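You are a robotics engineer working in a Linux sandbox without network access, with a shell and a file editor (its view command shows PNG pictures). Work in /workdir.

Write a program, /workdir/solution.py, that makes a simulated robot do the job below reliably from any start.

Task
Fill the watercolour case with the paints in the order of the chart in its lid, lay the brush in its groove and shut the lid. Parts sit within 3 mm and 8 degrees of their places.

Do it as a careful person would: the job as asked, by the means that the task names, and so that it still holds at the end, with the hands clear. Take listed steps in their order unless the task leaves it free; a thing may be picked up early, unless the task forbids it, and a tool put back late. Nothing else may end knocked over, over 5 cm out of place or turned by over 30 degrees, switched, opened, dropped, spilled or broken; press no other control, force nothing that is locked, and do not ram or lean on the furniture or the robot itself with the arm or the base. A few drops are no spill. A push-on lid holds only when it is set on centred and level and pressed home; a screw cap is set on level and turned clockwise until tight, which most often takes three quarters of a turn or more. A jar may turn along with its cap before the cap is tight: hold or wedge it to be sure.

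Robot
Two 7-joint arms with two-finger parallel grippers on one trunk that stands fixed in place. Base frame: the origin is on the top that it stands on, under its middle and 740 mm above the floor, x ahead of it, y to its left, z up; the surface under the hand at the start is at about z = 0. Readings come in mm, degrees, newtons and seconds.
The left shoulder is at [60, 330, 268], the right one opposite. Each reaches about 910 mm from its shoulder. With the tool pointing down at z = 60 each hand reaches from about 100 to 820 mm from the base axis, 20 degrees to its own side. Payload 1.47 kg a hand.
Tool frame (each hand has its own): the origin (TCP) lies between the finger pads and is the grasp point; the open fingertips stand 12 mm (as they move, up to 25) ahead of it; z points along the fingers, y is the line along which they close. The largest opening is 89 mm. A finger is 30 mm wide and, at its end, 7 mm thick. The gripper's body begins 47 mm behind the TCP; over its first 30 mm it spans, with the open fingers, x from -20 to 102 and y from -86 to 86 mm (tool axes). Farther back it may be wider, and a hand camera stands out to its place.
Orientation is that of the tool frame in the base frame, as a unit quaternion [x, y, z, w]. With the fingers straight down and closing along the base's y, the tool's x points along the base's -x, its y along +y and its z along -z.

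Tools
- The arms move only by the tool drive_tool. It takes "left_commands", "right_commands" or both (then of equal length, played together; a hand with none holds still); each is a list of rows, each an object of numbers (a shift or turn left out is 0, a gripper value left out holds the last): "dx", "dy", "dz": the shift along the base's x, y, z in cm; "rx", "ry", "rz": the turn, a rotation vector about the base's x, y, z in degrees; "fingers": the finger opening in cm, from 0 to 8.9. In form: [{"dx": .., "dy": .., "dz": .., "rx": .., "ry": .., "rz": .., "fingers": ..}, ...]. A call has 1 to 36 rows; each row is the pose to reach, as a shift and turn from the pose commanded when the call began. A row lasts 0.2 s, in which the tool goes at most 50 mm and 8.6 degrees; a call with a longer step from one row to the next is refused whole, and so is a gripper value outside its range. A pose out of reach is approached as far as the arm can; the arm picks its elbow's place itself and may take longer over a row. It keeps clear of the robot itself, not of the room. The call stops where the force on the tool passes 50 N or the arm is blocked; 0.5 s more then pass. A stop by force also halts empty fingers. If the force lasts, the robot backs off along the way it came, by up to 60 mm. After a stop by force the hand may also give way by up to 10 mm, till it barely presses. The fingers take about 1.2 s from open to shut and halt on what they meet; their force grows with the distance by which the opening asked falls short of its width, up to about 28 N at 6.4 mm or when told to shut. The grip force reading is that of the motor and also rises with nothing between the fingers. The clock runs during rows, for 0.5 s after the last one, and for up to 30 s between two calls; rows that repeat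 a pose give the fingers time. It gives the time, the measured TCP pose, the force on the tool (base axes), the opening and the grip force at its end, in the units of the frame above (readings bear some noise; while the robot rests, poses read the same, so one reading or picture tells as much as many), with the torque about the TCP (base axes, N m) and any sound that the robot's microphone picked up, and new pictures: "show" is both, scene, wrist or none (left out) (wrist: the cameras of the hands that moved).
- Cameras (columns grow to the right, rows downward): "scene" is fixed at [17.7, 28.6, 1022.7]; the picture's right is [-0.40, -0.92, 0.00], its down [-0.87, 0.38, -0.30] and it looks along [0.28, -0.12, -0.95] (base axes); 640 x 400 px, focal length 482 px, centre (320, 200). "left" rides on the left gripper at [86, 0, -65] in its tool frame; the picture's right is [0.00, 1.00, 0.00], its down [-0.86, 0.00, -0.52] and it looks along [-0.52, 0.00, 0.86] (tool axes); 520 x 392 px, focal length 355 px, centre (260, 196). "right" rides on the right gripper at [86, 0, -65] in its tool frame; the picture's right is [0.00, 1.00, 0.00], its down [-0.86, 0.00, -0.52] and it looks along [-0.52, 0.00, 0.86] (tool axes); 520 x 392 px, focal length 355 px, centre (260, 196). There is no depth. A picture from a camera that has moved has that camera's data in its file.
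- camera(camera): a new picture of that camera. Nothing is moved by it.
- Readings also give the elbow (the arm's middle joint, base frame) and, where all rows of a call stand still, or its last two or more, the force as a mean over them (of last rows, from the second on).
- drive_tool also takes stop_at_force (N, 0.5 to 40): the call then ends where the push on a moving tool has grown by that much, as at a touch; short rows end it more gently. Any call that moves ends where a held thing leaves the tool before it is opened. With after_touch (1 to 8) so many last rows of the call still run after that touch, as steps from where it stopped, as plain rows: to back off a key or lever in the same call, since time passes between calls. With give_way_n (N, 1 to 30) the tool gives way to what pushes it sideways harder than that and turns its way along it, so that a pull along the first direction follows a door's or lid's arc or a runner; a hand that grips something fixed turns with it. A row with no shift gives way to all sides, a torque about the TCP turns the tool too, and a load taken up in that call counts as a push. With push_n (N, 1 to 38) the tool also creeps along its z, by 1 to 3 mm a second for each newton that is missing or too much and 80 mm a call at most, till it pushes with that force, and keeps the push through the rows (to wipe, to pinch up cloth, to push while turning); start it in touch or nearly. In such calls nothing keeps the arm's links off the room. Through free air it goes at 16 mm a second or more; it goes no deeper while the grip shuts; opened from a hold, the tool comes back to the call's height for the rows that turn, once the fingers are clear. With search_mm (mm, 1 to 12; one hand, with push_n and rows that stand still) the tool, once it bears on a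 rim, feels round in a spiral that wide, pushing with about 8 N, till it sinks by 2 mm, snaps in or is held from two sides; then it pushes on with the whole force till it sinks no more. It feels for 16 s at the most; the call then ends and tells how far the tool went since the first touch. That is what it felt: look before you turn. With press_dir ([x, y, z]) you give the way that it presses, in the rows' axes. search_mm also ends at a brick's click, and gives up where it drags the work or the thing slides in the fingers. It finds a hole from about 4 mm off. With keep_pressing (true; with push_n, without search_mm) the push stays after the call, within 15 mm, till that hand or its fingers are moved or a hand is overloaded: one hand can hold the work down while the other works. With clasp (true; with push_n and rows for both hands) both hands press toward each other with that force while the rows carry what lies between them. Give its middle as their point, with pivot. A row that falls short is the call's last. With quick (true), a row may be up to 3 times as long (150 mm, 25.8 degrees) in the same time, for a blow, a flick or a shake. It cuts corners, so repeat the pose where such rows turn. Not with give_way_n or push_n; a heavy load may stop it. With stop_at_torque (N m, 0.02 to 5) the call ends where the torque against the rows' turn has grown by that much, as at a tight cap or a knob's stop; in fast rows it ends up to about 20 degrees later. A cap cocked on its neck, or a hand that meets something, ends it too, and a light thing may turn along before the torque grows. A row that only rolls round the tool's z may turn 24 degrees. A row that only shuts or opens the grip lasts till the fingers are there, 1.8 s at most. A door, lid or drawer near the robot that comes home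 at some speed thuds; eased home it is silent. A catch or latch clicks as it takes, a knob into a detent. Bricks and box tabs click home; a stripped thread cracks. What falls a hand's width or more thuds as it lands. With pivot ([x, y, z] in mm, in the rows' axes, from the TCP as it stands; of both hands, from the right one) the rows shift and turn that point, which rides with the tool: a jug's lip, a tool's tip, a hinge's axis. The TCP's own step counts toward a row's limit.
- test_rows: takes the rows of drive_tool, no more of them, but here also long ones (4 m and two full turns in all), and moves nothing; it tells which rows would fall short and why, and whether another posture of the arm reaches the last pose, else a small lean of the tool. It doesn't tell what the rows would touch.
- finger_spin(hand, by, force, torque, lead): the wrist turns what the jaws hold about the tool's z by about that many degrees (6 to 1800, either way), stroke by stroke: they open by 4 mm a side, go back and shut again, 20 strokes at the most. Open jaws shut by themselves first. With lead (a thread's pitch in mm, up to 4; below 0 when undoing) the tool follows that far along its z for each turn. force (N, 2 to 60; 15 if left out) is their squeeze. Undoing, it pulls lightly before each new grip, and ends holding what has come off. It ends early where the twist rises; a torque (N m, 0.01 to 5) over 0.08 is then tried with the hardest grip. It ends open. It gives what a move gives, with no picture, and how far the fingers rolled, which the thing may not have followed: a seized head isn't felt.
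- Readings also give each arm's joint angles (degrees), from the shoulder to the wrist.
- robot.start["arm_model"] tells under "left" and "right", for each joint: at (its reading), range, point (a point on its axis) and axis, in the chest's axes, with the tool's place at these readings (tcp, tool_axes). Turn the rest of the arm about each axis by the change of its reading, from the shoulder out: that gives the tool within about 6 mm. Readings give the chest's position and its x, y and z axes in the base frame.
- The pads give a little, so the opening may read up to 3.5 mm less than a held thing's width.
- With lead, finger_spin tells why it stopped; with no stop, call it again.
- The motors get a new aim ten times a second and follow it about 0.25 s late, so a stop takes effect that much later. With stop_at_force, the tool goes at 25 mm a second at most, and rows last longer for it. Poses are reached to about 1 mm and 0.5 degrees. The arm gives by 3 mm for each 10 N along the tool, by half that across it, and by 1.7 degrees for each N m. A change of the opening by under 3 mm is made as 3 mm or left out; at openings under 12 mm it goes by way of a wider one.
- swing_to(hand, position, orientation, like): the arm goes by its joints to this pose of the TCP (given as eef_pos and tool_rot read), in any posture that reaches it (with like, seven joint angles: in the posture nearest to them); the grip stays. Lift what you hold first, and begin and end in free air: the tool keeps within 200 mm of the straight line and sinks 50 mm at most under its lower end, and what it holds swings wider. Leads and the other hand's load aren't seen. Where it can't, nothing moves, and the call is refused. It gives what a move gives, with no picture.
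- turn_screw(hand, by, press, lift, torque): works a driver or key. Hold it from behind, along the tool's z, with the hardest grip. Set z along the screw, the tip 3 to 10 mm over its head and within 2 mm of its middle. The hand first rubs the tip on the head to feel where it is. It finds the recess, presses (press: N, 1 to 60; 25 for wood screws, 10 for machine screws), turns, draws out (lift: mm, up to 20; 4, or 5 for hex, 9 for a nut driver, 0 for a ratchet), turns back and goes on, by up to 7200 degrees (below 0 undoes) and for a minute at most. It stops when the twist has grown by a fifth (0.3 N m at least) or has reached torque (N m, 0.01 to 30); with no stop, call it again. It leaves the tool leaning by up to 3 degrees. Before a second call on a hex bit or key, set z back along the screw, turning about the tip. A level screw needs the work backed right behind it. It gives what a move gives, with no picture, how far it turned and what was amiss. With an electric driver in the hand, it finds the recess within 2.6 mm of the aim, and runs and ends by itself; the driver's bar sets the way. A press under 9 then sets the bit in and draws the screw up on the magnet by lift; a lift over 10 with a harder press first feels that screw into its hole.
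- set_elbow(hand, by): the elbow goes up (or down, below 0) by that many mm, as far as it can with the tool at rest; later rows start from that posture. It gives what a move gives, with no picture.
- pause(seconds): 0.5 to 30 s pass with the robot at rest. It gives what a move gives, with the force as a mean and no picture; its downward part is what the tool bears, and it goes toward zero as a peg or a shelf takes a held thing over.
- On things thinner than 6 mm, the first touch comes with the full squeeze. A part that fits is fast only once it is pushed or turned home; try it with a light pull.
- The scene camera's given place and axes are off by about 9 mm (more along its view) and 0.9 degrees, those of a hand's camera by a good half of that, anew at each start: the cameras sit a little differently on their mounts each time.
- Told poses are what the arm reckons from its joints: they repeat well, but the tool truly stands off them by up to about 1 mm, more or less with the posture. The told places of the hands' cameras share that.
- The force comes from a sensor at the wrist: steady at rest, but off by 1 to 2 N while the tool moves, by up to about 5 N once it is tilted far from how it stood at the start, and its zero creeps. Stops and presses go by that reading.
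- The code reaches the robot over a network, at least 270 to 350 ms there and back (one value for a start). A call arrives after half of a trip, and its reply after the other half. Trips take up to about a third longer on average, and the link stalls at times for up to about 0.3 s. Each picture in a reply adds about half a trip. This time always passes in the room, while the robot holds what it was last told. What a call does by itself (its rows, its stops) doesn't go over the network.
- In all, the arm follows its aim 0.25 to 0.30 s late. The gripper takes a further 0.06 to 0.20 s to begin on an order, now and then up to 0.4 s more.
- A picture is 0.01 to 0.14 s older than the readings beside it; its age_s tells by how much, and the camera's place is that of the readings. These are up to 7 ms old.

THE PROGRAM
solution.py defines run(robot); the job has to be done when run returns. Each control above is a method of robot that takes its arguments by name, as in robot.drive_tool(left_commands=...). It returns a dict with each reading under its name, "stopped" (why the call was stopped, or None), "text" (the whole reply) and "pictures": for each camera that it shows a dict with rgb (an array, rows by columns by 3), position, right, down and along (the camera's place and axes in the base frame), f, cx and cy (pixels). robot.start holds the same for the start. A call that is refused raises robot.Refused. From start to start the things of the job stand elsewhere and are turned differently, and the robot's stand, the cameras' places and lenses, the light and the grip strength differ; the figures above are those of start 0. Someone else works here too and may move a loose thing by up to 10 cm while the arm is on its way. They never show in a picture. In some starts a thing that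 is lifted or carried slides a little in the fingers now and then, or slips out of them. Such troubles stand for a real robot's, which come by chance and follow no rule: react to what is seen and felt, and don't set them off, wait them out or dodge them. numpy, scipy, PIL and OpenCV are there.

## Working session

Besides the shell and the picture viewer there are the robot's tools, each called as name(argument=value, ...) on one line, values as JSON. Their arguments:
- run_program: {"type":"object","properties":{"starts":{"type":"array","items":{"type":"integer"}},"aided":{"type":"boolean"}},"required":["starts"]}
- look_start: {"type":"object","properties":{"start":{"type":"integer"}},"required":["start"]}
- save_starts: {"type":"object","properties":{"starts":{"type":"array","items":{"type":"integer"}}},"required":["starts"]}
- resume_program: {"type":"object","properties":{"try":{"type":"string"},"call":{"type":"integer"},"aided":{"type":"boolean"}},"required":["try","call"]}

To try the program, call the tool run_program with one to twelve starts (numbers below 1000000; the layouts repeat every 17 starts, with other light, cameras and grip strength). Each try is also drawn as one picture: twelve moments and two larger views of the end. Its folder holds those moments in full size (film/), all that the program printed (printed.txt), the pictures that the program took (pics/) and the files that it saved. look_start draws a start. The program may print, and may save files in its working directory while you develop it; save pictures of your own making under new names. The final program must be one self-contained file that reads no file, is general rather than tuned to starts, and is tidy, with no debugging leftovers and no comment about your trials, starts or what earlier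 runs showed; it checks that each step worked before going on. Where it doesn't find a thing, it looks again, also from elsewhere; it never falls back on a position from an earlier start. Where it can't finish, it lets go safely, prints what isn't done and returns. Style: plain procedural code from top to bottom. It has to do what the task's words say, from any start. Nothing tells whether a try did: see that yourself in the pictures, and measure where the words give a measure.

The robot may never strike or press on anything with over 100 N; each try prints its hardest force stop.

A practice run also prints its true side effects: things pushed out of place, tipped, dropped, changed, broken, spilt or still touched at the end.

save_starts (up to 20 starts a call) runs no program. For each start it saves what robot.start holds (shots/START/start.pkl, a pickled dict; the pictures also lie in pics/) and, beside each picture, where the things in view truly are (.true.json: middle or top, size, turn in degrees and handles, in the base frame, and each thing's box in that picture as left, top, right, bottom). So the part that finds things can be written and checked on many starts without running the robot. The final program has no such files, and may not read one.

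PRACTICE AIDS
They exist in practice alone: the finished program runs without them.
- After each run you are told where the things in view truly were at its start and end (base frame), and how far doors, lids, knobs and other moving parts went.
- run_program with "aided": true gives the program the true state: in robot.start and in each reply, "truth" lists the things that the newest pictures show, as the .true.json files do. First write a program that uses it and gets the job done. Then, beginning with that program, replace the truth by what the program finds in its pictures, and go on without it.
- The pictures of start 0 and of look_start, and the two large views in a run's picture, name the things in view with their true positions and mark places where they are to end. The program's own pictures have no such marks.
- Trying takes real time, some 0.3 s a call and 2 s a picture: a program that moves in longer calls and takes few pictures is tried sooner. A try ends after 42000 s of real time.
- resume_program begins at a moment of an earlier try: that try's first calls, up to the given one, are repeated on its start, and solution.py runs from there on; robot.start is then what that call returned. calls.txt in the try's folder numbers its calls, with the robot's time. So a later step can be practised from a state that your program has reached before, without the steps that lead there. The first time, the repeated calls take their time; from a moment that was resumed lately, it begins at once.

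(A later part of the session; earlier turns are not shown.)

```bash
cd /workdir && sed -n 1,520p solution.py
```

```text
"""Fill the watercolour case in the order of its chart, lay the brush in its groove and shut the lid.

Lengths are in mm and angles in degrees. A pose is (origin, rotation matrix) in the base frame.
Case frame: origin in the middle of the tray's face, x along the row of wells, y toward the hinge.
Paint frame: origin in its middle, x across, y along, z out of the cake.
Brush frame: origin in its middle, x toward the tip.
"""
import cv2
import numpy as np
from scipy.ndimage import gaussian_filter1d, map_coordinates
from scipy.optimize import linear_sum_assignment
from scipy.spatial.transform import Rotation

X, Y, Z = np.eye(3)
HANDS = ("left", "right")
OTHER, SIDE = dict(zip(HANDS, HANDS[::-1])), dict(zip(HANDS, (1, -1)))
POINT_DOWN = np.diag([1.0, -1.0, -1.0])  # from a thing's frame to the tool that holds it from above

MOUNT = np.array([86.0, 0.0, -65.0]), np.array([[0, -0.8555, -0.5178], [1, 0, 0], [0, -0.5178, 0.8555]])

BOARD_TOP = 9.0
TRAY_TOP = 25.0
TRAY = np.array([210.4, 98.3])
WELL = np.array([21.4, 33.4])
WELL_DEPTH = 5.7
WELLS = np.array([[26.0 * (k - 3), 11.0, 0.0] for k in range(7)])
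GROOVE = np.array([154.5, 13.6])
GROOVE_AT = np.array([0.0, -31.0, 0.0])
HINGE = np.array([0.0, 51.0, 0.0])
LID_LENGTH, LID_THICKNESS, LID_TOP, LID_OPEN = 100.0, 24.0, 17.0, 112.0
PAINT, PAN = np.array([20.0, 32.0, 15.0]), np.array([20.0, 32.0, 13.9])
CAKE = np.array([17.6, 29.6])
LABEL = np.array([27.95, 9.0])
RIM_Z, CAKE_Z = 6.4, 7.2
BRUSH_LENGTH, BRUSH_RADIUS = 150.0, 5.9
FERRULE_X, HAIR_X, HAIR_RADIUS = 30.0, 54.3, 3.8
TEAL, GOLD, BRISTLE = np.array([0.1, 0.45, 0.45]), np.array([0.8, 0.6, 0.2]), np.array([0.35, 0.18, 0.08])

PAINT_GRIP, BRUSH_GRIP = 24.0, 21.5  # how far the TCP stands above the middle of what it holds
BRUSH_HOLD_X = {"tip": -14.0, "butt": 0.0}  # where it is held, by the end that the camera is over
PAINT_SEATS = [(well + Z * (PAINT[2] / 2 - WELL_DEPTH), np.eye(3)) for well in WELLS]
BRUSH_SEAT = GROOVE_AT + Z * 0.4, np.eye(3)
SURE, MATCH = 2.0, 3.0  # the colour_gap below which a paint surely is a swatch's, and below which it can be
MOST_FOLD = 179.0  # the elbow's stop; by swinging the elbow aside the arm reaches a little nearer still

STATE = {}


# ---------------------------------------------------------------- geometry

def turn(vector):
    return Rotation.from_rotvec(vector, degrees=True).as_matrix()


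def turn_of(matrix):
    return Rotation.from_matrix(matrix).as_rotvec(degrees=True)


def unit(v):
    return v / np.maximum(np.linalg.norm(v, axis=-1, keepdims=True), 1e-9)


def heading(axis):
    return np.degrees(np.arctan2(axis[1], axis[0]))


def to_base(pose, points):
    return np.asarray(points, float) @ pose[1].T + pose[0]


def to_local(pose, points):
    return (np.asarray(points, float) - pose[0]) @ pose[1]


def nudge(pose, step, axes=np.eye(3)):
    """The pose shifted by step[:3] and turned about its origin by step[3:], both in the given axes."""
    return pose[0] + axes @ step[:3], turn(axes @ step[3:6]) @ pose[1]


def compose(a, b):
    return to_base(a, b[0]), a[1] @ b[1]


def relative(a, b):
    """Pose b in the frame of pose a."""
    return to_local(a, b[0]), a[1].T @ b[1]


def moved(pose, shift):
    """The pose shifted along its own axes."""
    return to_base(pose, shift), pose[1]


def raised(pose, by):
    return pose[0] + Z * by, pose[1]


def at_height(pose, z):
    return raised(pose, z - pose[0][2])


def gap_between(a, b):
    return np.linalg.norm(a[0] - b[0]), np.linalg.norm(turn_of(a[1] @ b[1].T))


def apart(a, b):
    """The level distance between two poses."""
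    return np.linalg.norm((a[0] - b[0])[:2])


def tip_reach(opening):
    """How far the fingertips stand ahead of the TCP."""
    return np.interp(opening, [0, 20, 32, 44, 60, 75, 89], [25, 25.3, 24.9, 23.8, 21.2, 17.2, 12])


# ---------------------------------------------------------------- pictures

def tool_pose(reply, hand):
    return np.array(reply[hand + "_eef_pos"], float), Rotation.from_quat(reply[hand + "_tool_rot"]).as_matrix()


def lens_axes(picture):
    return Rotation.from_matrix(np.array([picture[k] for k in ("right", "down", "along")]).T).as_matrix()


def view_of(reply, camera):
    picture = reply["pictures"][camera]
    view = {"camera": camera, "rgb": np.asarray(picture["rgb"], np.float32)[..., :3], "f": picture["f"],
            "centre": np.array([picture["cx"], picture["cy"]]) - 0.5}
    view["grey"] = view["rgb"].mean(2)
    if camera in HANDS:
        axes = lens_axes(picture) @ MOUNT[1].T
        view["tool"] = np.array(reply[camera + "_eef_pos"], float), axes
        view["opening"] = reply[camera + "_width"]
    else:
        view["eye"] = np.array(picture["position"], float), lens_axes(picture)
    return view


def eye_of(view, mount=None):
    if "eye" in view:
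        return view["eye"]
    mount = mount or STATE[view["camera"]]["mount"]
    return to_base(view["tool"], mount[0]), view["tool"][1] @ mount[1]


def project(view, points, mount=None):
    q = to_local(eye_of(view, mount), points)
    return view["f"] * q[..., :2] / np.maximum(q[..., 2:], 1e-3) + view["centre"]


def on_level(view, pixels, z):
    """The points at height z that the pixels show."""
    origin, axes = eye_of(view)
    flat = (np.asarray(pixels, float) - view["centre"]) / view["f"]
    rays = flat @ axes[:, :2].T + axes[:, 2]
    return origin + rays * (z - origin[2]) / np.minimum(rays[..., 2:], -1e-3)


def sample(image, pixels):
    if image.ndim == 3:
        return np.stack([sample(image[..., c], pixels) for c in range(3)], -1)
    return map_coordinates(image, [pixels[..., 1], pixels[..., 0]], order=1, mode="nearest")


def behind_box(view, points, pose, low, high):
    """Which points a box hides from the camera."""
    start = to_local(pose, eye_of(view)[0])
    way = to_local(pose, points) - start
    way = np.where(np.abs(way) < 1e-9, 1e-9, way)
    a, b = (np.asarray(low) - start) / way, (np.asarray(high) - start) / way
    enter, leave = np.minimum(a, b).max(-1), np.maximum(a, b).min(-1)
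    return (enter < leave) & (enter < 1) & (leave > 0)


def in_sight(view, points, boxes=(), margin=2.0):
    """Which points lie in the picture, hidden neither by the fingers nor by the boxes."""
    pixels = project(view, points)
    seen = (pixels > 3).all(-1) & (pixels < np.array(view["rgb"].shape[1::-1]) - 4).all(-1)
    boxes = list(boxes)
    if "tool" in view:
        inner, tip = view["opening"] / 2 - margin, tip_reach(view["opening"]) + margin
        for side in (1, -1):
            for thick, end in ((9, tip), (16, tip - 9), (45, tip - 45)):
                near, far = sorted((side * inner, side * (inner + thick + 2 * margin)))
                boxes.append((view["tool"], (-16 - margin, near, -60), (16 + margin, far, end)))
    for box in boxes:
        seen &= ~behind_box(view, points, *box)
    return seen


# ---------------------------------------------------------------- fitting outlines to edges

def outline(centre, a, b, size, spacing=2.5, corner=1.5):
    """Points on a rectangle spanned by a and b, with their tangents and outward normals."""
    rows = []
    for across, along, width, length in ((a, b, size[0], size[1]), (b, a, size[1], size[0])):
        steps = np.linspace(corner - length / 2, length / 2 - corner, max(3, int(length / spacing)))
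        rows += [(centre + s * across * width / 2 + t * along, along, s * across) for s in (1, -1) for t in steps]
    return np.array(rows)


def find_edges(view, image, pose, marks, reach):
    """Along each mark's normal, the place within reach (pixels) where the image rises most."""
    points = to_base(pose, marks[:, 0])
    pixels = project(view, points)
    tangent = unit(project(view, points + 0.1 * marks[:, 1] @ pose[1].T) - pixels)
    normal = tangent[:, ::-1] * [1, -1]
    outward = project(view, points + 0.1 * marks[:, 2] @ pose[1].T) - pixels
    normal *= np.sign((normal * outward).sum(1))[:, None]
    steps = np.arange(-reach - 2, reach + 2.01, 0.5)
    line = pixels[:, None] + steps[:, None] * normal[:, None]
    profile = np.mean([sample(image, line + t * tangent[:, None]) for t in (-2, -1, 0, 1, 2)], axis=0)
    slope = 2 * gaussian_filter1d(profile, 1.4, axis=1, order=1, mode="nearest")
    k = (slope * np.exp(-0.3 * (steps / reach) ** 2))[:, 4:-4].argmax(1) + 4
    before, peak, after = (slope[np.arange(len(k)), k + d] for d in (-1, 0, 1))
    offset = steps[k] + np.clip(0.25 * (before - after) / np.minimum(before - 2 * peak + after, -1e-6), -0.5, 0.5)
    found = (peak > 0.8 + 0.025 * sample(view["grey"], pixels)) & (peak >= 0.95 * np.maximum(before, after))
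    return {"view": view, "points": marks[found, 0], "pixels": (pixels + offset[:, None] * normal)[found],
            "normals": normal[found], "sought": len(marks)}


def misfit(edges, pose, mount=None):
    return ((project(edges["view"], to_base(pose, edges["points"]), mount) - edges["pixels"]) * edges["normals"]).sum(1)


def robust_solve(residuals, spread, softness, start=None):
    """Minimise the residuals, heeding outliers little; spread is how far each unknown may be expected from zero."""
    spread = np.asarray(spread, float)
    x = np.zeros(len(spread)) if start is None else start.copy()
    for _ in range(6):
        r = residuals(x)
        jacobian = np.stack([(residuals(x + 1e-3 * e) - r) / 1e-3 for e in np.eye(len(x))], 1)
        weighted = jacobian.T / (1 + (r / softness) ** 2) / (2 * softness) ** 2
        step = np.linalg.solve(weighted @ jacobian + np.diag(spread ** -2.0), -weighted @ r - x / spread ** 2)
        x += step
        if np.abs(step).max() < 0.01:
            break
    return x


def fit_pose(views, edges_of, guess, spread, reaches, axes=np.eye(3), halo=0.3):
    """Fit a thing's pose to its edges in the views; also gives the share and the number of marks that fit.

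    spread is how far off the guess may be, along and about the axes; halo is how far (pixels) blur may swell it.
    """
    pose, solved = guess, np.zeros(7)
    for reach in reaches:
        found = [e for view in views for e in edges_of(view, pose, reach)]
        if sum(len(e["points"]) for e in found) < 8:
            return guess, 0.0, 0

        def residuals(x):
            return np.concatenate([misfit(e, nudge(guess, x, axes)) + x[6] for e in found])

        solved = robust_solve(residuals, np.r_[spread, halo], max(0.3, reach / 5), solved)
        pose = nudge(guess, solved, axes)
    good = int((np.abs(residuals(solved)) < 0.9).sum())
    return pose, good / sum(e["sought"] for e in found), good


def plan_of(view, z, cell):
    """A grid over the table at height z, the picture laid out on it, and which cells the camera sees."""
    plan = np.stack(np.broadcast_arrays(np.arange(20, 640, cell)[None], np.arange(-700, 700, cell)[:, None], z), -1)
    image = cv2.remap(view["rgb"], project(view, plan).astype(np.float32), None, cv2.INTER_LINEAR)
    return plan, image, cv2.erode(in_sight(view, plan).astype(np.uint8), np.ones((5, 5)))


def cover(points, centre, size, cell):
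    """How much of the cell at each point a rectangle covers."""
    return np.clip((np.asarray(size) / 2 - np.abs(points - np.asarray(centre)[:2])).min(-1) / cell + 0.5, 0, 1)


def best_match(plan, feature, pattern_of, radius, headings):
    """The score and pose of the best match of a turned pattern in a plan."""
    cell = plan[0, 1, 0] - plan[0, 0, 0]
    half = int(radius / cell)
    span = np.arange(-half, half + 1) * cell
    patch = np.stack(np.broadcast_arrays(span[None], span[:, None], 0.0), -1)
    feature = np.pad(feature.astype(np.float32), half)
    best = -1.0, None
    for angle in headings:
        pattern, mask = (a.astype(np.float32) for a in pattern_of((patch @ turn(Z * angle))[..., :2], cell))
        energy = np.maximum(cv2.matchTemplate(feature ** 2, mask, cv2.TM_CCORR), 0) + 0.02 * mask.sum()
        score = cv2.matchTemplate(feature, pattern, cv2.TM_CCORR) / np.sqrt(energy * (pattern ** 2).sum())
        _, top, _, (col, row) = cv2.minMaxLoc(score)
        if top > best[0]:
            best = top, (plan[row, col].copy(), turn(Z * angle))
    return best


def bare_spots(view, near):
    """Places near a point with nothing on or round them, the best first."""
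    smooth = cv2.medianBlur(view["rgb"].astype(np.uint8), 5)
    plan, image, seen = plan_of(dict(view, rgb=smooth), BOARD_TOP, 2.0)
    bare = seen * (np.abs(contrast(image.max(2))) < 0.4) * ~behind_box(view, plan, *lid_box(STATE["case"], 20))
    room = 2 * cv2.distanceTransform(bare.astype(np.uint8), cv2.DIST_L2, 3)
    distance = np.linalg.norm((plan - near)[..., :2], axis=2)
    score = np.minimum(room, 38) - 0.08 * distance
    return plan[::7, ::7].reshape(-1, 3)[np.argsort(-score[::7, ::7], axis=None)[:20]]


# ---------------------------------------------------------------- the case

HOLLOW_MARKS = np.concatenate([outline(w, X, Y, WELL) for w in WELLS] + [outline(GROOVE_AT, X, Y, GROOVE, 4)])
BORDER_MARKS = outline(np.zeros(3), X, Y, TRAY, 5, 3) * [[1], [1], [-1]]


def case_edges(view, pose, reach):
    """The edges of the wells, the groove and the tray; not where the tray's side shows, as it is white too."""
    inward = ((to_local(pose, eye_of(view)[0]) - BORDER_MARKS[:, 0]) * BORDER_MARKS[:, 2]).sum(1)
    marks = np.concatenate([HOLLOW_MARKS, BORDER_MARKS[inward > -5]])
    boxes = [(pose, WELLS[k] - [11.5, 17.5, 1], WELLS[k] + [11.5, 17.5, 11]) for k in STATE.get("filled", ())]
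    if STATE.get("brush_laid"):
        boxes.append((pose, GROOVE_AT - [78, 7.5, 1], GROOVE_AT + [78, 7.5, 8]))
    if view.get("opening", 99) < 20:
        boxes.append((view["tool"], (-80, -8, 10), (95, 8, 32)))
    elif view.get("opening", 99) < 36:
        boxes.append((view["tool"], (-14, -17, 10), (14, 17, 36)))
    seen = in_sight(view, to_base(pose, marks[:, 0]), boxes)
    return [find_edges(view, view["grey"], pose, marks[seen], reach)]


def contrast(image):
    logs = np.log(image.astype(np.float32) + 8)
    return np.tanh(4 * (cv2.GaussianBlur(logs, (0, 0), 0.7) - cv2.GaussianBlur(logs, (0, 0), 3)))


def tray_pattern(points, cell):
    hollows = sum(cover(points, w, WELL, cell) for w in WELLS) + cover(points, GROOVE_AT, GROOVE, cell)
    mask = cover(points, (0, 0), TRAY + 10, cell)
    return contrast(40 + 160 * cover(points, (0, 0), TRAY, cell) - 90 * hollows) * mask, mask


def spot_case(view):
    """The score and rough pose of what looks most like the open case."""
    plan, image, seen = plan_of(view, TRAY_TOP, 2.0)
    return best_match(plan, contrast(image.min(2)) * seen, tray_pattern, 124, np.arange(-180, 1, 3))


def calibrate(hand, views, pose):
    """Find the camera's true mount, and the case, from views of the case with the hand turned differently."""
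    STATE[hand]["mount"], solved = MOUNT, np.zeros(13)
    starts = [moved(pose, (x, y, 0)) for x in (0, -11, 11, -22, 22) for y in (0, -12, 12)]
    seen_at = [max((fit_pose([view], case_edges, start, [9, 9, 9, 1, 1, 3], (10, 6, 3, 2)) for start in starts),
                   key=lambda fit: fit[1])[0] for view in views]
    for reach, softness in ((2, 5.0), (3, 0.7), (2, 0.5)):
        found = [e for view, place in zip(views, seen_at) for e in case_edges(view, place, reach)]

        def residuals(x):
            return np.concatenate([misfit(e, nudge(pose, x[6:]), nudge(MOUNT, x)) + x[12] for e in found])

        solved = robust_solve(residuals, [5, 5, 5, 1, 1, 1, 20, 20, 1e-3, 1e-3, 1e-3, 5, 0.3], softness, solved)
        STATE[hand]["mount"], seen_at = nudge(MOUNT, solved), [nudge(pose, solved[6:])] * len(views)
    return seen_at[0]


def note_white(view, case):
    """Take the camera's colour cast from the tray."""
    points = to_base(case, [(x, y, 0) for x in range(-98, 99, 7) for y in (-44, -15, 38)])
    colours = sample(view["rgb"], project(view, points[in_sight(view, points)]))
    usable = colours[colours.max(1) <= max(240, np.percentile(colours.max(1), 20))]
    STATE[view["camera"]]["white"] = np.median(usable / usable.mean(1, keepdims=True), 0).astype(np.float32)


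def balanced(view):
    return view["rgb"] / STATE[view["camera"]]["white"]


def over_tray(case, point):
    return (np.abs(to_local(case, point)[:2]) < TRAY / 2 + 5).all()


def lid_pose(case, angle):
    """The lid's frame: origin on the hinge, -y toward its free edge, z out of its top."""
    return to_base(case, HINGE), case[1] @ turn(-X * angle)


def lid_box(case, margin=0.0):
    return (lid_pose(case, LID_OPEN), np.array([-106, -LID_LENGTH - 1, 0]) - margin,
            np.array([106, 0, LID_THICKNESS]) + margin)


def read_swatch(view, case, k):
    """The colour of the swatch above well k, relative to the paper beside it; None if it is not wholly in sight."""
    points = [[(WELLS[k, 0] + x, -up, 15.5) for x in np.arange(-17, 17.1, 0.5)] for up in range(56, 73, 2)]
    points = to_base(lid_pose(case, LID_OPEN), points)
    if not in_sight(view, points).all():
        return None
    rows = sample(balanced(view), project(view, points))
    paper = np.stack([rows[:, :18].min(2).max(1), rows[:, -18:].min(2).max(1)])
    white = np.where(paper.min(0) > 0.75 * paper.max(0), paper.mean(0), paper.max(0))
    return np.median((rows[:, 24:-24] / white[:, None, None]).reshape(-1, 3), 0)


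# ---------------------------------------------------------------- the paints

# A paint's coloured faces: middle, the axes that span them, normal, size.
FACES = [(Z * CAKE_Z, X, Y, Z, CAKE)] + [(s * PAINT[0] / 2, Y, Z, s, LABEL) for s in (X, -X)]
# How a paint can rest: upright, on a side, on an end, upside down.
RESTS = [np.eye(3), turn(Y * 90), turn(X * 90), turn(Y * 180)]


def tint_of(colour):
    """Weights that give zero on white, grey and black and most on this colour."""
    return unit(colour - colour.mean()).astype(np.float32)


def faces_shown(view, pose):
    eye = to_local(pose, eye_of(view)[0])
    return [face for face in FACES if unit(eye - face[0]) @ face[3] > 0.3]


def paint_edges(colour, where="loose"):
    """An edge finder for a paint: the outlines of cake and labels; "held", the sharp ones; "seated", the cake's."""
    def edges_of(view, pose, reach):
        eye, parts = to_local(pose, eye_of(view)[0]), [np.zeros((0, 3, 3))]
        for middle, a, b, _, size in faces_shown(view, pose):
            marks = outline(middle, a, b, size, 1.3, 1.5)
            if size is CAKE:
                near = ((eye - marks[:, 0]) * marks[:, 2]).sum(1) > 0
                marks[near, 0, 2] = RIM_Z
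                parts.append(marks[near] if where == "held" else marks)
            elif where != "seated":
                parts.append(marks)
        marks = np.concatenate(parts)
        seen = in_sight(view, to_base(pose, marks[:, 0]), margin=0.0)
        return [find_edges(view, balanced(view) @ (1 / 3 - 2 * tint_of(colour)), pose, marks[seen], reach)]
    return edges_of


def face_colours(view, pose, face):
    """The colours seen well inside a face, and along the white border round it."""
    middle, a, b, normal, size = face
    steps = np.linspace(-0.36, 0.36, 7)
    inside = np.array([middle + s * size[0] * a + t * size[1] * b for s in steps for t in steps])
    border = outline(middle - normal * (0.6 if size is CAKE else 0), a, b, size + 1.8, 3, 2)[:, 0]
    image = balanced(view)
    return [sample(image, project(view, to_base(pose, points))) for points in (inside, border)]


def likenesses(view, pose, colour):
    """How much more of the colour lies on each face in sight than on its border."""
    gaps = []
    for face in faces_shown(view, pose):
        inside, border = (c @ tint_of(colour) / (c.mean(1) + 10) for c in face_colours(view, pose, face))
        gaps.append(np.percentile(inside, 25) - np.mean(border))
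    return gaps or [0.0]


def likeness(view, pose, colour):
    """The faces' likenesses as one figure, in which the worst face counts most."""
    gaps = likenesses(view, pose, colour)
    return (np.mean(gaps) + np.min(gaps)) / 2


def colour_of(view, pose):
    """A paint's colour relative to the white of its pan, taken where it shines least."""
    eye = to_local(pose, eye_of(view)[0])
    face = max(FACES, key=lambda f: unit(eye - f[0]) @ f[3] * f[4].prod())
    inside, border = face_colours(view, pose, face)
    purity = np.ptp(inside, axis=1) / (inside.max(1) + 5)
    white = np.percentile(border.max(1), 70 if face[4] is CAKE else 45)
    return np.median(inside[purity >= np.median(purity)], 0) / (white + 1)


def colour_gap(seen, swatch):
    """How unlike a swatch a paint looks, allowing for some shade and shine."""
    gain, shine = np.meshgrid(np.linspace(-0.7, 0.7, 29), np.linspace(0, 0.5, 21))
    model = ((np.exp(gain)[..., None] * swatch) ** 2.2 + shine[..., None] ** 2.2) ** (1 / 2.2)
    error = ((model - seen) ** 2).sum(-1) / (0.04 + 0.05 * seen.max()) ** 2
    return float(np.sqrt((error + (gain / 0.25) ** 2 + (shine / 0.25) ** 2).min()))


def colour_patches(view):
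    """The compact coloured patches in a picture: middle, second moments and colour of each."""
    image = cv2.GaussianBlur(balanced(view), (0, 0), 0.6)
    purity = np.ptp(image, axis=2) / (image.max(2) + 12)
    patches = []
    for level in (0.65, 0.55, 0.46, 0.38, 0.31, 0.25, 0.19, 0.13):
        mask = cv2.morphologyEx((purity > level).astype(np.uint8), cv2.MORPH_OPEN, np.ones((2, 2)), anchor=(0, 0))
        _, labels, stats, _ = cv2.connectedComponentsWithStats(mask, connectivity=4)
        for k in np.flatnonzero((stats[:, 4] > 50) & (stats[:, 4] < 12000)):
            left, top, width, height, area = stats[k]
            pixels = np.argwhere(labels[top:top + height, left:left + width] == k)[:, ::-1] + [left, top]
            middle, moments = pixels.mean(0), np.cov(pixels.T) + np.eye(2) / 12
            known = any(np.linalg.norm(middle - p[0]) < 1.5 and area < 1.2 * p[3] for p in patches)
            if k and not known and area > 0.88 * 12 * np.sqrt(np.linalg.det(moments)):
                patches.append((middle, moments, np.median(image[pixels[:, 1], pixels[:, 0]], 0), area))
    return patches


def poses_for_patch(view, patch, floor, rests):
    """The poses of a paint resting at that height in which one of its faces has the patch's shape."""
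    poses, angles = [], np.arange(0, 360, 5.0)
    for rest in rests:
        height = floor + np.abs(rest[2]) @ PAINT / 2
        axes = turn(angles[:, None] * Z) @ rest
        for middle, a, b, normal, size in FACES:
            point = on_level(view, patch[0], height + (rest @ middle)[2])
            slope = (project(view, point + np.eye(3)) - patch[0]).T
            sides = slope @ axes @ np.stack([a * size[0], b * size[1]], 1)
            ratios = np.linalg.eigvals(np.linalg.inv(patch[1]) @ sides @ sides.transpose(0, 2, 1) / 12).real
            error = np.linalg.norm(np.log(np.maximum(ratios, 1e-6)), axis=1)
            error[axes @ normal @ unit(eye_of(view)[0] - point) < 0.3] = 9
            best = (error < 0.55) & (error <= np.roll(error, 1)) & (error < np.roll(error, -1))
            for k in np.flatnonzero(best):
                if rest is not RESTS[0] or size is LABEL or angles[k] < 180:
                    poses.append((point - axes[k] @ middle, axes[k]))
    return poses


def spot_paints(view, case, swatch=None):
    """The upright paints in a picture; or, given a swatch, the paints of about its hue however they lie."""
    paints = []
    for patch in colour_patches(view):
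        spot = on_level(view, patch[0], TRAY_TOP)
        if behind_box(view, spot, *lid_box(case, 2)) or not in_sight(view, spot):
            continue
        if swatch is not None and tint_of(patch[2]) @ tint_of(swatch) < 0.9:
```

```bash
cd /workdir && sed -n 520,1000p solution.py
```

```text
        if swatch is not None and tint_of(patch[2]) @ tint_of(swatch) < 0.9:
            continue
        floor = TRAY_TOP if over_tray(case, spot) else BOARD_TOP
        poses = poses_for_patch(view, patch, floor, RESTS[:1] if swatch is None else RESTS)
        scores = np.array([likeness(view, pose, patch[2]) for pose in poses])
        for k in np.argsort(-scores)[:4]:
            if scores[k] < 0.04:
                break
            for lean, trust in ((1.5, 1.0), (15, 0.8)):
                spread = [9, 9, 5, lean, lean, 12]
                pose, share, count = fit_pose([view], paint_edges(patch[2]), poses[k], spread, (3, 2))
                score = likeness(view, pose, patch[2])
                if share > 0.7 and count > 35 and score > 0.08 and -5 < pose[0][2] < 60:
                    worth = trust * score * count * share ** 2
                    paints.append({"pose": pose, "colour": colour_of(view, pose), "worth": worth})
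                if share > 0.95:
                    break
    kept = []
    for paint in sorted(paints, key=lambda p: -p["worth"]):
        if all(apart(paint["pose"], other["pose"]) > 16 for other in kept):
            kept.append(paint)
    return kept


def is_upright(pose):
    return pose[1][2, 2] > 0.8


def turned_over(pose):
    """A paint whose cake faces sideways may lie the other way round: the labels and the ends look the same."""
    return (pose[0], pose[1] @ turn(X * 180)) if abs(pose[1][2, 2]) < 0.5 else pose


def tipped_edges(colour):
    """An edge finder for a paint that has tipped over: also the outline of the white side that is uppermost."""
    def edges_of(view, pose, reach):
        up = np.abs(pose[1][2]).argmax()
        middle = np.eye(3)[up] * np.sign(pose[1][2, up]) * PAN[up] / 2 + Z * (RIM_Z - PAN[2] / 2)
        marks = outline(middle, *np.delete(np.eye(3), up, 0), np.delete(PAN, up), 1.3)
        marks = marks[in_sight(view, to_base(pose, marks[:, 0]))]
        return paint_edges(colour)(view, pose, reach) + [find_edges(view, -view["rgb"][..., 2], pose, marks, reach)]
    return edges_of


def pin_down(views, swatch, guess):
    """A paint's exact pose from two views, taken as level if that fits and else as leaning; None if nothing fits."""
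    tipped = not is_upright(guess)
    starts = [(guess, 1.5), (guess, 12)] + [(turned_over(guess), 12)] * tipped
    starts += [(nudge(guess, np.r_[0, 0, 0, 25 * axis]), 15) for axis in (X, -X, Y, -Y)]
    best = 0.65, None
    for start, lean in starts:
        pose, share, _ = fit_pose(views, (tipped_edges if tipped else paint_edges)(swatch), start,
                                  [5, 5, 6, lean, lean, 4], (24, 14) * tipped + (8, 4, 2))
        coloured = sum(gap > 0.1 for gap in likenesses(views[1], pose, swatch))
        if share + 0.1 * coloured > best[0] + 0.05 and (coloured or tipped and not faces_shown(views[1], pose)):
            best = share + 0.1 * coloured, pose
        if best[0] > 0.94:
            break
    return best[1]


# ---------------------------------------------------------------- the brush

def brush_edges(view, pose, reach):
    """The brush's flanks, its butt, and the two ends of its ferrule."""
    eye, image = to_local(pose, eye_of(view)[0]), balanced(view)
    facing = unit(eye * [0, 1, 1])
    side = np.cross(facing, X)

    def flanks(xs, radii):
        return [(x * X + s * r * side, X, s * side) for x, r in zip(xs, radii) for s in (1, -1)]

    def ring(x, radius):
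        arcs = [(np.cos(a) * facing + np.sin(a) * side, np.cos(a) * side - np.sin(a) * facing)
                for a in np.linspace(-0.7, 0.7, 12)]
        return [(x * X + radius * out, along, X) for out, along in arcs]

    butt = X * (BRUSH_RADIUS - BRUSH_LENGTH / 2)
    back = unit(np.cross(eye - butt, side))
    back *= -np.sign(back[0])
    end = [(butt + BRUSH_RADIUS * out, along, out) for a in np.linspace(-0.8, 0.8, 12)
           for out, along in [(np.cos(a) * back + np.sin(a) * side, np.cos(a) * side - np.sin(a) * back)]]
    handle, ferrule = np.arange(-62, FERRULE_X - 2, 3), np.arange(FERRULE_X + 2, HAIR_X - 1, 1.5)
    taper = np.interp(ferrule, [FERRULE_X, HAIR_X], [BRUSH_RADIUS, HAIR_RADIUS])
    groups = [(flanks(handle, [BRUSH_RADIUS] * len(handle)) + end, -3 * tint_of(TEAL)),
              (flanks(ferrule, taper), -2 * tint_of(GOLD)),
              (ring(FERRULE_X, BRUSH_RADIUS), 2 * tint_of(GOLD - TEAL)),
              (ring(HAIR_X, HAIR_RADIUS), unit(BRISTLE - GOLD).astype(np.float32))]
    found = []
    for marks, weights in groups:
        marks = np.array(marks)
        seen = in_sight(view, to_base(pose, marks[:, 0]), margin=-1.0)
        found.append(find_edges(view, image @ weights, pose, marks[seen], reach))
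    return found


def brush_pattern(points, cell):
    mask = cover(points, (-5, 0), (150, 22), cell)
    pattern = cover(points, (-22, 0), (104, 10), cell) - cover(points, (46, 0), (32, 9), cell)
    return pattern * mask, mask


def spot_brush(view, case):
    """The brush's pose as one picture shows it, or None."""
    plan, image, seen = plan_of(view, TRAY_TOP, 2.0)
    red, green, blue = np.moveaxis(image / STATE[view["camera"]]["white"], 2, 0)
    light = (red + green + blue) / 3 + 10
    teal = np.clip((np.minimum(green, blue) - red - 2) / light * 5, 0, 1)
    gold = np.clip((np.minimum(red, green) - blue) / light * 3 - 0.9, 0, 1)
    seen = seen * ~behind_box(view, plan, *lid_box(case, 2))
    score, pose = best_match(plan, (teal - gold) * seen, brush_pattern, 84, np.arange(0, 360, 4))
    if score < 0.4:
        return None
    pose, share, count = fit_pose([view], brush_edges, pose, [9, 9, 3, 1e-3, 1, 5], (8, 4, 2), pose[1], halo=1.0)
    return pose if share > 0.5 and count > 40 else None


# ---------------------------------------------------------------- the arms

def wrap(angle):
    return (angle + 180) % 360 - 180


def pointing_down(point, angle, lean=0.0):
    """A tool pose with the camera toward that heading; leaning lifts the camera, so it looks more steeply down."""
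    return np.array(point, float), turn(Z * angle) @ turn(-Y * lean) @ POINT_DOWN


def flipped(pose):
    return pose[0], pose[1] @ turn(Z * 180)


def bearing(hand, point):
    """The heading from the shoulder to a point."""
    return heading(point - STATE["chest"] - STATE[hand]["arm"]["point"][0])


def twist_of(hand, pose):
    """How far the wrist is turned at that pose; it cannot pass through a half turn."""
    return wrap(heading(pose[1][:, 1]) + 90 - bearing(hand, pose[0]))


def arm_at(hand, joints):
    """The tool's pose at these joint angles, and each joint's point and axis."""
    arm, frame, links = STATE[hand]["arm"], (STATE["chest"], np.eye(3)), []
    for point, axis, angle in zip(arm["point"], arm["axis"], joints - arm["at"]):
        links.append((to_base(frame, point), frame[1] @ axis))
        spin = turn(axis * angle)
        frame = compose(frame, (point - spin @ point, spin))
    return compose(frame, (arm["tcp"], arm["tool_axes"].T)), links


def posture_for(hand, pose, fold=MOST_FOLD):
    """The joint angles that reach a pose with the elbow upright, folded no more than fold, or None."""
    arm = STATE[hand]["arm"]
    signs = arm["axis"][:, 2]
    joints = np.array([bearing(hand, pose[0]) * signs[0], 0, 0, 115, 0, 65, twist_of(hand, pose) * signs[6]])
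    for _ in range(25):
        tool, links = arm_at(hand, joints)
        error = np.r_[(pose[0] - tool[0]) / 5, turn_of(pose[1] @ tool[1].T)]
        if np.abs(error).max() < 0.05:
            room = np.minimum(joints - arm["range"][:, 0], arm["range"][:, 1] - joints)
            return joints if np.delete(room, 3).min() > 20 and 35 < joints[3] < fold else None
        moves = np.array([np.r_[np.radians(np.cross(axis, tool[0] - point)) / 5, axis] for point, axis in links])
        step = np.linalg.lstsq(np.delete(moves, 2, 0).T, error, rcond=1e-3)[0]
        joints = joints + np.insert(step / max(1, np.abs(step).max() / 25), 2, 0)
    return None


def hand_points(opening):
    """Points on the outside of the fingers, their links, the gripper's body and the camera, in the tool frame."""
    half, tip = opening / 2, tip_reach(opening)
    blocks = [((-15, 0, 15), (-half - 8, 0, half + 8), (tip + 10, tip)),
              ((-15, 15), (-half - 15, half + 15), (tip - 15, tip - 35)),
              ((-12, 12), (-55 - 0.7 * half, 55 + 0.7 * half), (tip - 62, tip - 76)),
              ((-22, 10, 40), (-52, -26, 0, 26, 52), (-47, -75)),
              ((-40, 0, 40), (-50, 0, 50), (-105, -140, -200)),
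              ((55, 70, 86, 102), (-17, 0, 17), (-47, -65, -85))]
    if opening < 15:
        blocks.append((range(-90, 91, 15), (0,), (BRUSH_GRIP,)))
    return np.array([(x, y, z) for xs, ys, zs in blocks for x in xs for y in ys for z in zs], float)


def within_reach(hand, pose, fold=MOST_FOLD + 10):
    """Whether the arm gets to a pose, with the hand short of the leaflet and the walls that close in on the work."""
    x, y, z = (to_base(pose, hand_points(60)) - STATE["middle"] * [1, 1, 0]).T
    return (x + np.abs(y) < 590).all() and (x < 195 + 0.6 * z).all() and posture_for(hand, pose, fold) is not None


def clears_lid(poses, opening, margin=6.0):
    lid, low, high = lid_box(STATE["case"], margin)
    points = to_local(lid, np.concatenate([to_base(pose, hand_points(opening)) for pose in poses]))
    return not ((points > low) & (points < high)).all(1).any()


# ---------------------------------------------------------------- moving

def steps_through(hand, start, poses, stride):
    """Poses from start through the given ones, close enough together to be rows."""
    steps = []
    for goal in poses:
        a, b = (bearing(hand, pose[0]) + twist_of(hand, pose) for pose in (start, goal))
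        lean = turn(-Z * a) @ start[1]
        tilt = turn_of(turn(-Z * b) @ goal[1] @ lean.T)
        count = max(1, np.linalg.norm(goal[0] - start[0]) / stride, (abs(b - a) + np.linalg.norm(tilt)) / 7.5)
        for f in np.linspace(0, 1, int(np.ceil(count)) + 1)[1:]:
            steps.append((start[0] + f * (goal[0] - start[0]), turn(Z * (a + f * (b - a))) @ turn(f * tilt) @ lean))
        start = goal
    return steps


def row_for(start, pose, opening=None):
    shift, spin = (pose[0] - start[0]) / 10, turn_of(pose[1] @ start[1].T)
    row = dict(zip(("dx", "dy", "dz", "rx", "ry", "rz"), map(float, np.r_[shift, spin])))
    return row if opening is None else dict(row, fingers=float(opening) / 10)


def tool_now(hand):
    return tool_pose(STATE["reply"], hand)


def opening_now(hand):
    return STATE["reply"][hand + "_width"]


def holds(hand):
    """Whether the fingers are shut on a thing as wide as the one that they took."""
    width = STATE[hand]["load"]
    return bool(width) and -4 < opening_now(hand) - width < 2 and STATE["reply"][hand + "_grip_force"] > 8


def drive(hand, steps, openings, show=False, **options):
    """Play the steps as rows. True if the hand got to the last one."""
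    todo = list(zip(steps, openings))
    while todo:
        start, count = STATE[hand]["aim"], 1
        while count < min(36, len(todo)) and gap_between(start, todo[count][0])[1] < 150:
            count += 1
        part, todo = todo[:count], todo[count:]
        if show and not todo:
            options["show"] = "wrist"
        rows = [row_for(start, pose, opening) for pose, opening in part]
        STATE["reply"] = reply = STATE["robot"].drive_tool(**{hand + "_commands": rows}, **options)
        goal, now = part[-1][0], tool_now(hand)
        distance, angle = gap_between(goal, now)
        if reply["stopped"] or distance > 4 or angle > 2.5 or "push_n" in options:
            STATE[hand]["aim"] = now
            return False
        free = np.linalg.norm(reply[hand + "_force"]) < 2
        STATE[hand]["aim"] = nudge(goal, 0.3 * free * np.r_[now[0] - goal[0], turn_of(now[1] @ goal[1].T)])
    return True


def move(hand, *poses, opening=None, stride=30.0, show=False, **options):
    steps = steps_through(hand, STATE[hand]["aim"], poses, stride)
    steps += steps[-1:] * show
    return drive(hand, steps, [opening] * len(steps), show, **options)


def feel_to(hand, pose, force, stride=4.0, opening=None):
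    """Go slowly toward a pose and stop at a touch. Gives the distance that is left."""
    move(hand, pose, opening=opening, stride=stride, stop_at_force=force)
    return gap_between(tool_now(hand), pose)[0]


def lift(hand, by, show=False):
    move(hand, raised(STATE[hand]["aim"], by), show=show)


def grip_shut(hand, width):
    """Shut the fingers on a thing of that width. True if they hold it."""
    drive(hand, [STATE[hand]["aim"]], [max(width - 8, 0)])
    STATE[hand]["load"] = width
    return holds(hand)


def grip_open(hand, opening):
    drive(hand, [STATE[hand]["aim"]], [opening])
    STATE[hand]["load"] = None


def hand_view(hand):
    """The picture that came with the last move, or else a new one."""
    reply = STATE["reply"]
    if hand not in (reply.get("pictures") or {}):
        reply = dict(reply, pictures=STATE["robot"].camera(camera=hand)["pictures"])
    return view_of(reply, hand)


def route(hand, goal, height, opening):
    """Waypoints to a pose: up, across at that height at least, and down; round or over the lid if it is in the way."""
    start, case = STATE[hand]["aim"], STATE["case"]
    height = max(height, min(start[0][2], goal[0][2]))

    def in_front(pose):
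        x, y, z = to_local(case, pose[0])
        return to_base(case, (x, min(y, -5), z)), pose[1]

    for z, detour in ((height, False), (height, True), (max(height, 175), False)):
        a, b = at_height(start, max(z, start[0][2])), at_height(goal, max(z, goal[0][2]))
        way = [a, in_front(a), in_front(b), b] if detour else [a, b]
        if clears_lid(steps_through(hand, a, way[1:], 10.0), max(opening, opening_now(hand))):
            break
    way = [start] + way + [goal]
    return [b for a, b in zip(way, way[1:]) if b is goal or sum(gap_between(a, b)) > 1]


def swing_arm(hand, pose):
    """Take the arm by its joints to a pose, with the elbow upright. True if it went."""
    joints = posture_for(hand, pose)
    if joints is None:
        return False
    try:
        STATE["reply"] = STATE["robot"].swing_to(hand=hand, position=pose[0].tolist(), like=joints.tolist(),
                                                 orientation=Rotation.from_matrix(pose[1]).as_quat().tolist())
    except STATE["robot"].Refused:
        return False
    STATE[hand]["aim"] = pose if gap_between(pose, tool_now(hand))[0] < 2 else tool_now(hand)
    return not STATE["reply"]["stopped"]


def follow(hand, poses, opening=None, show=False):
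    """Go through the poses piece by piece, righting the elbow, which drifts aside as the wrist turns."""
    steps = steps_through(hand, STATE[hand]["aim"], poses, 30.0)
    while steps:
        start, held = STATE[hand]["aim"], holds(hand)
        askew = not -8 < STATE["reply"][hand + "_joint angles"][2] < 25
        if askew and start[0][2] > 78 and clears_lid([start], opening_now(hand), 12):
            swing_arm(hand, start)
        count = 1
        while count < len(steps) and abs(twist_of(hand, steps[count]) - twist_of(hand, start)) < 40:
            count += 1
        part, steps = steps[:count], steps[count:]
        last = show and not steps
        if not drive(hand, part + part[-1:] * last, [opening] * (count + last), last):
            if STATE["reply"]["stopped"] and holds(hand) == held:
                move(hand, start)
            return False
    return True


def travel(hand, goal, height, opening=None, show=False):
    """Go to a pose through free air, with the other hand out of the way. True if the hand got there."""
    if not within_reach(hand, goal):
        return False
    if not STATE[OTHER[hand]]["parked"]:
        park(OTHER[hand])
    STATE[hand]["parked"] = False
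    return follow(hand, route(hand, goal, height, opening or 0), opening, show)


def park(hand):
    """Take a hand to its own side, out of the other's way."""
    spot = STATE["middle"] * [1, 1, 0] + [60, 320 * SIDE[hand], 185]
    follow(hand, route(hand, pointing_down(spot, bearing(hand, spot) - 60), 140, 0))
    STATE[hand]["parked"] = True


def viewpoint(hand, point, angle, distance, lean):
    """The tool pose that has a point in the picture's middle, as near to that heading as the wrist allows."""
    way = bearing(hand, point)
    axes = pointing_down(point, way + np.clip(wrap(angle - way), -140, 140), lean)[1]
    return point - distance * (axes @ MOUNT[1])[:, 2] - axes @ MOUNT[0], axes


def look_at(hand, point, angle=180.0, distance=290.0, lean=12.0):
    """A view with that point in its middle, or None if the hand cannot get there."""
    goal = viewpoint(hand, point, angle, distance, lean)
    return hand_view(hand) if travel(hand, goal, 150, None if holds(hand) else 89, show=True) else None


def lengthwise(hand):
    """The heading along the case that the hand's wrist takes with ease."""
    angle = heading(STATE["case"][1][:, 0])
    return angle if abs(wrap(angle - bearing(hand, STATE["case"][0]))) < 145 else angle + 180


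def hands_for(point):
    return HANDS if point[1] > STATE["case"][0][1] else HANDS[::-1]


def tool_for(pose, grip):
    """Where the tool must be for a thing that it holds at grip to be at pose."""
    axes = pose[1] @ grip[1].T
    return pose[0] - axes @ grip[0], axes


def grip_on(hand, pose, axis):
    """A thing's pose in the hand, once the fingers have centred it and squared that axis to them."""
    origin, axes = relative(tool_now(hand), pose)
    across = axes[:, axis] * np.sign(axes[1, axis])
    return origin * [1, 0, 1], Rotation.align_vectors([Y], [across])[0].as_matrix() @ axes


def give_up(reason):
    raise RuntimeError(reason)


# ---------------------------------------------------------------- finding things

def search_case(hand):
    """Look for the case with the scene camera, then from above with a hand. Sets its rough pose."""
    score, pose = spot_case(view_of(STATE["robot"].camera(camera="scene"), "scene"))
    spots = [pose[0]] if score > 0.4 else []
    spots += [np.array([x, y, TRAY_TOP]) for x in (300, 220) for y in (0, 150 * SIDE[hand], -150 * SIDE[hand])]
    for spot in spots:
        STATE["case"] = spot, turn(Z * -90)
        if "chart" not in STATE:
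            STATE["middle"] = spot
        view = look_at(hand, spot, distance=360)
        score, pose = spot_case(view) if view else (0, None)
        if score > 0.55:
            STATE["case"] = fit_pose([view], case_edges, pose, [9, 9, 1e-3, 1e-3, 1e-3, 3], (5, 3))[0]
            return
    give_up("the case was not found")


def study_case(hand):
    """View the case from several sides to calibrate the hand's camera. Gives the chart's colours."""
    for least_share in (0.82, 0.72, 0.62):
        case, along = STATE["case"], lengthwise(hand)
        facing = heading(-case[1][:, 1])
        looks = (((0, 45, 45), facing, 265, 3), ((0, -40, 0), facing, 250, 20),
                 ((0, -10, 0), along, 300, 0), ((0, -20, 0), along, 230, 0))
        views = [view for point, *way in looks for view in [look_at(hand, to_base(case, point), *way)] if view]
        score, pose = spot_case(views[0]) if len(views) > 2 else (0, None)
        if score > 0.5 and apart(pose, case) < 30:
            pose = calibrate(hand, views, pose)
            shares = [fit_pose([view], case_edges, pose, [0.5, 0.5, 0.5, 0.1, 0.1, 0.2], (2,))[1] for view in views]
            note_white(views[0], pose)
            readings = [[read_swatch(view, pose, k) for view in views] for k in range(len(WELLS))]
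            readings = [[colour for colour in colours if colour is not None] for colours in readings]
            if min(shares) > least_share and all(readings):
                STATE["case"], STATE["middle"] = pose, pose[0]
                return [colours[0] for colours in readings]
        search_case(hand)
    give_up("the case could not be measured")


def track_case(view):
    """The case's pose in this view if it is about where it was, else None."""
    fits = [fit_pose([view], case_edges, STATE["case"], [5, 5, 1, 0.15, 0.15, 3], reaches)
            for reaches in ((4, 3, 2), (14, 8, 4, 3, 2))]
    pose, share, count = max(fits, key=lambda fit: fit[1])
    if share < 0.6 or count < 20:
        return None
    STATE["case"] = np.r_[pose[0][:2], TRAY_TOP], turn(Z * heading(pose[1][:, 0]))
    return pose[0], STATE["case"][1]


def view_case(hand, facing=False):
    """Look at the case afresh, along it or facing it, wherever it stands now; gives the view."""
    for _ in range(3):
        view = look_at(hand, STATE["case"][0], 180 if facing else lengthwise(hand), distance=260)
        if view:
            score, pose = spot_case(view)
            if score > 0.45 and apart(pose, STATE["case"]) > 8:
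                STATE["case"] = pose
            if track_case(view):
                return view
        search_case(hand)
    give_up("the case was lost")


def look_over_tray(hand):
    """Two looks at the tray from different sides: each a view, and the case's pose as that view shows it."""
    views = [view_case(hand, facing) for facing in (True, False)]
    return [(view, fit_pose([view], case_edges, STATE["case"], [5, 5, 3, 1, 1, 3], (6, 4, 2))[0]) for view in views]


def views_round(near=None, aslant=False):
    """Views of the table all round the case, those about a point first; aslant, the things' sides show too."""
    middle = STATE["case"][0]
    spots = [middle + [x, y, 0] for x, ys in ((40, (255, -255)), (0, (0,)), (-90, (200, -200)), (130, (200, -200)),
                                              (20, (390, -390)), (-110, (0,))) for y in ys]
    steep, slanted = [(180, 290, 12)], [(angle, 250, -8) for angle in (180, -90, 90)] * aslant
    looks = []
    if near is not None:
        spots.sort(key=lambda spot: np.linalg.norm(spot - near))
        looks = [(np.r_[near[:2], TRAY_TOP], way) for way in steep + slanted]
    looks += [(spot, way) for way in steep + slanted[:2] for spot in spots]
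```

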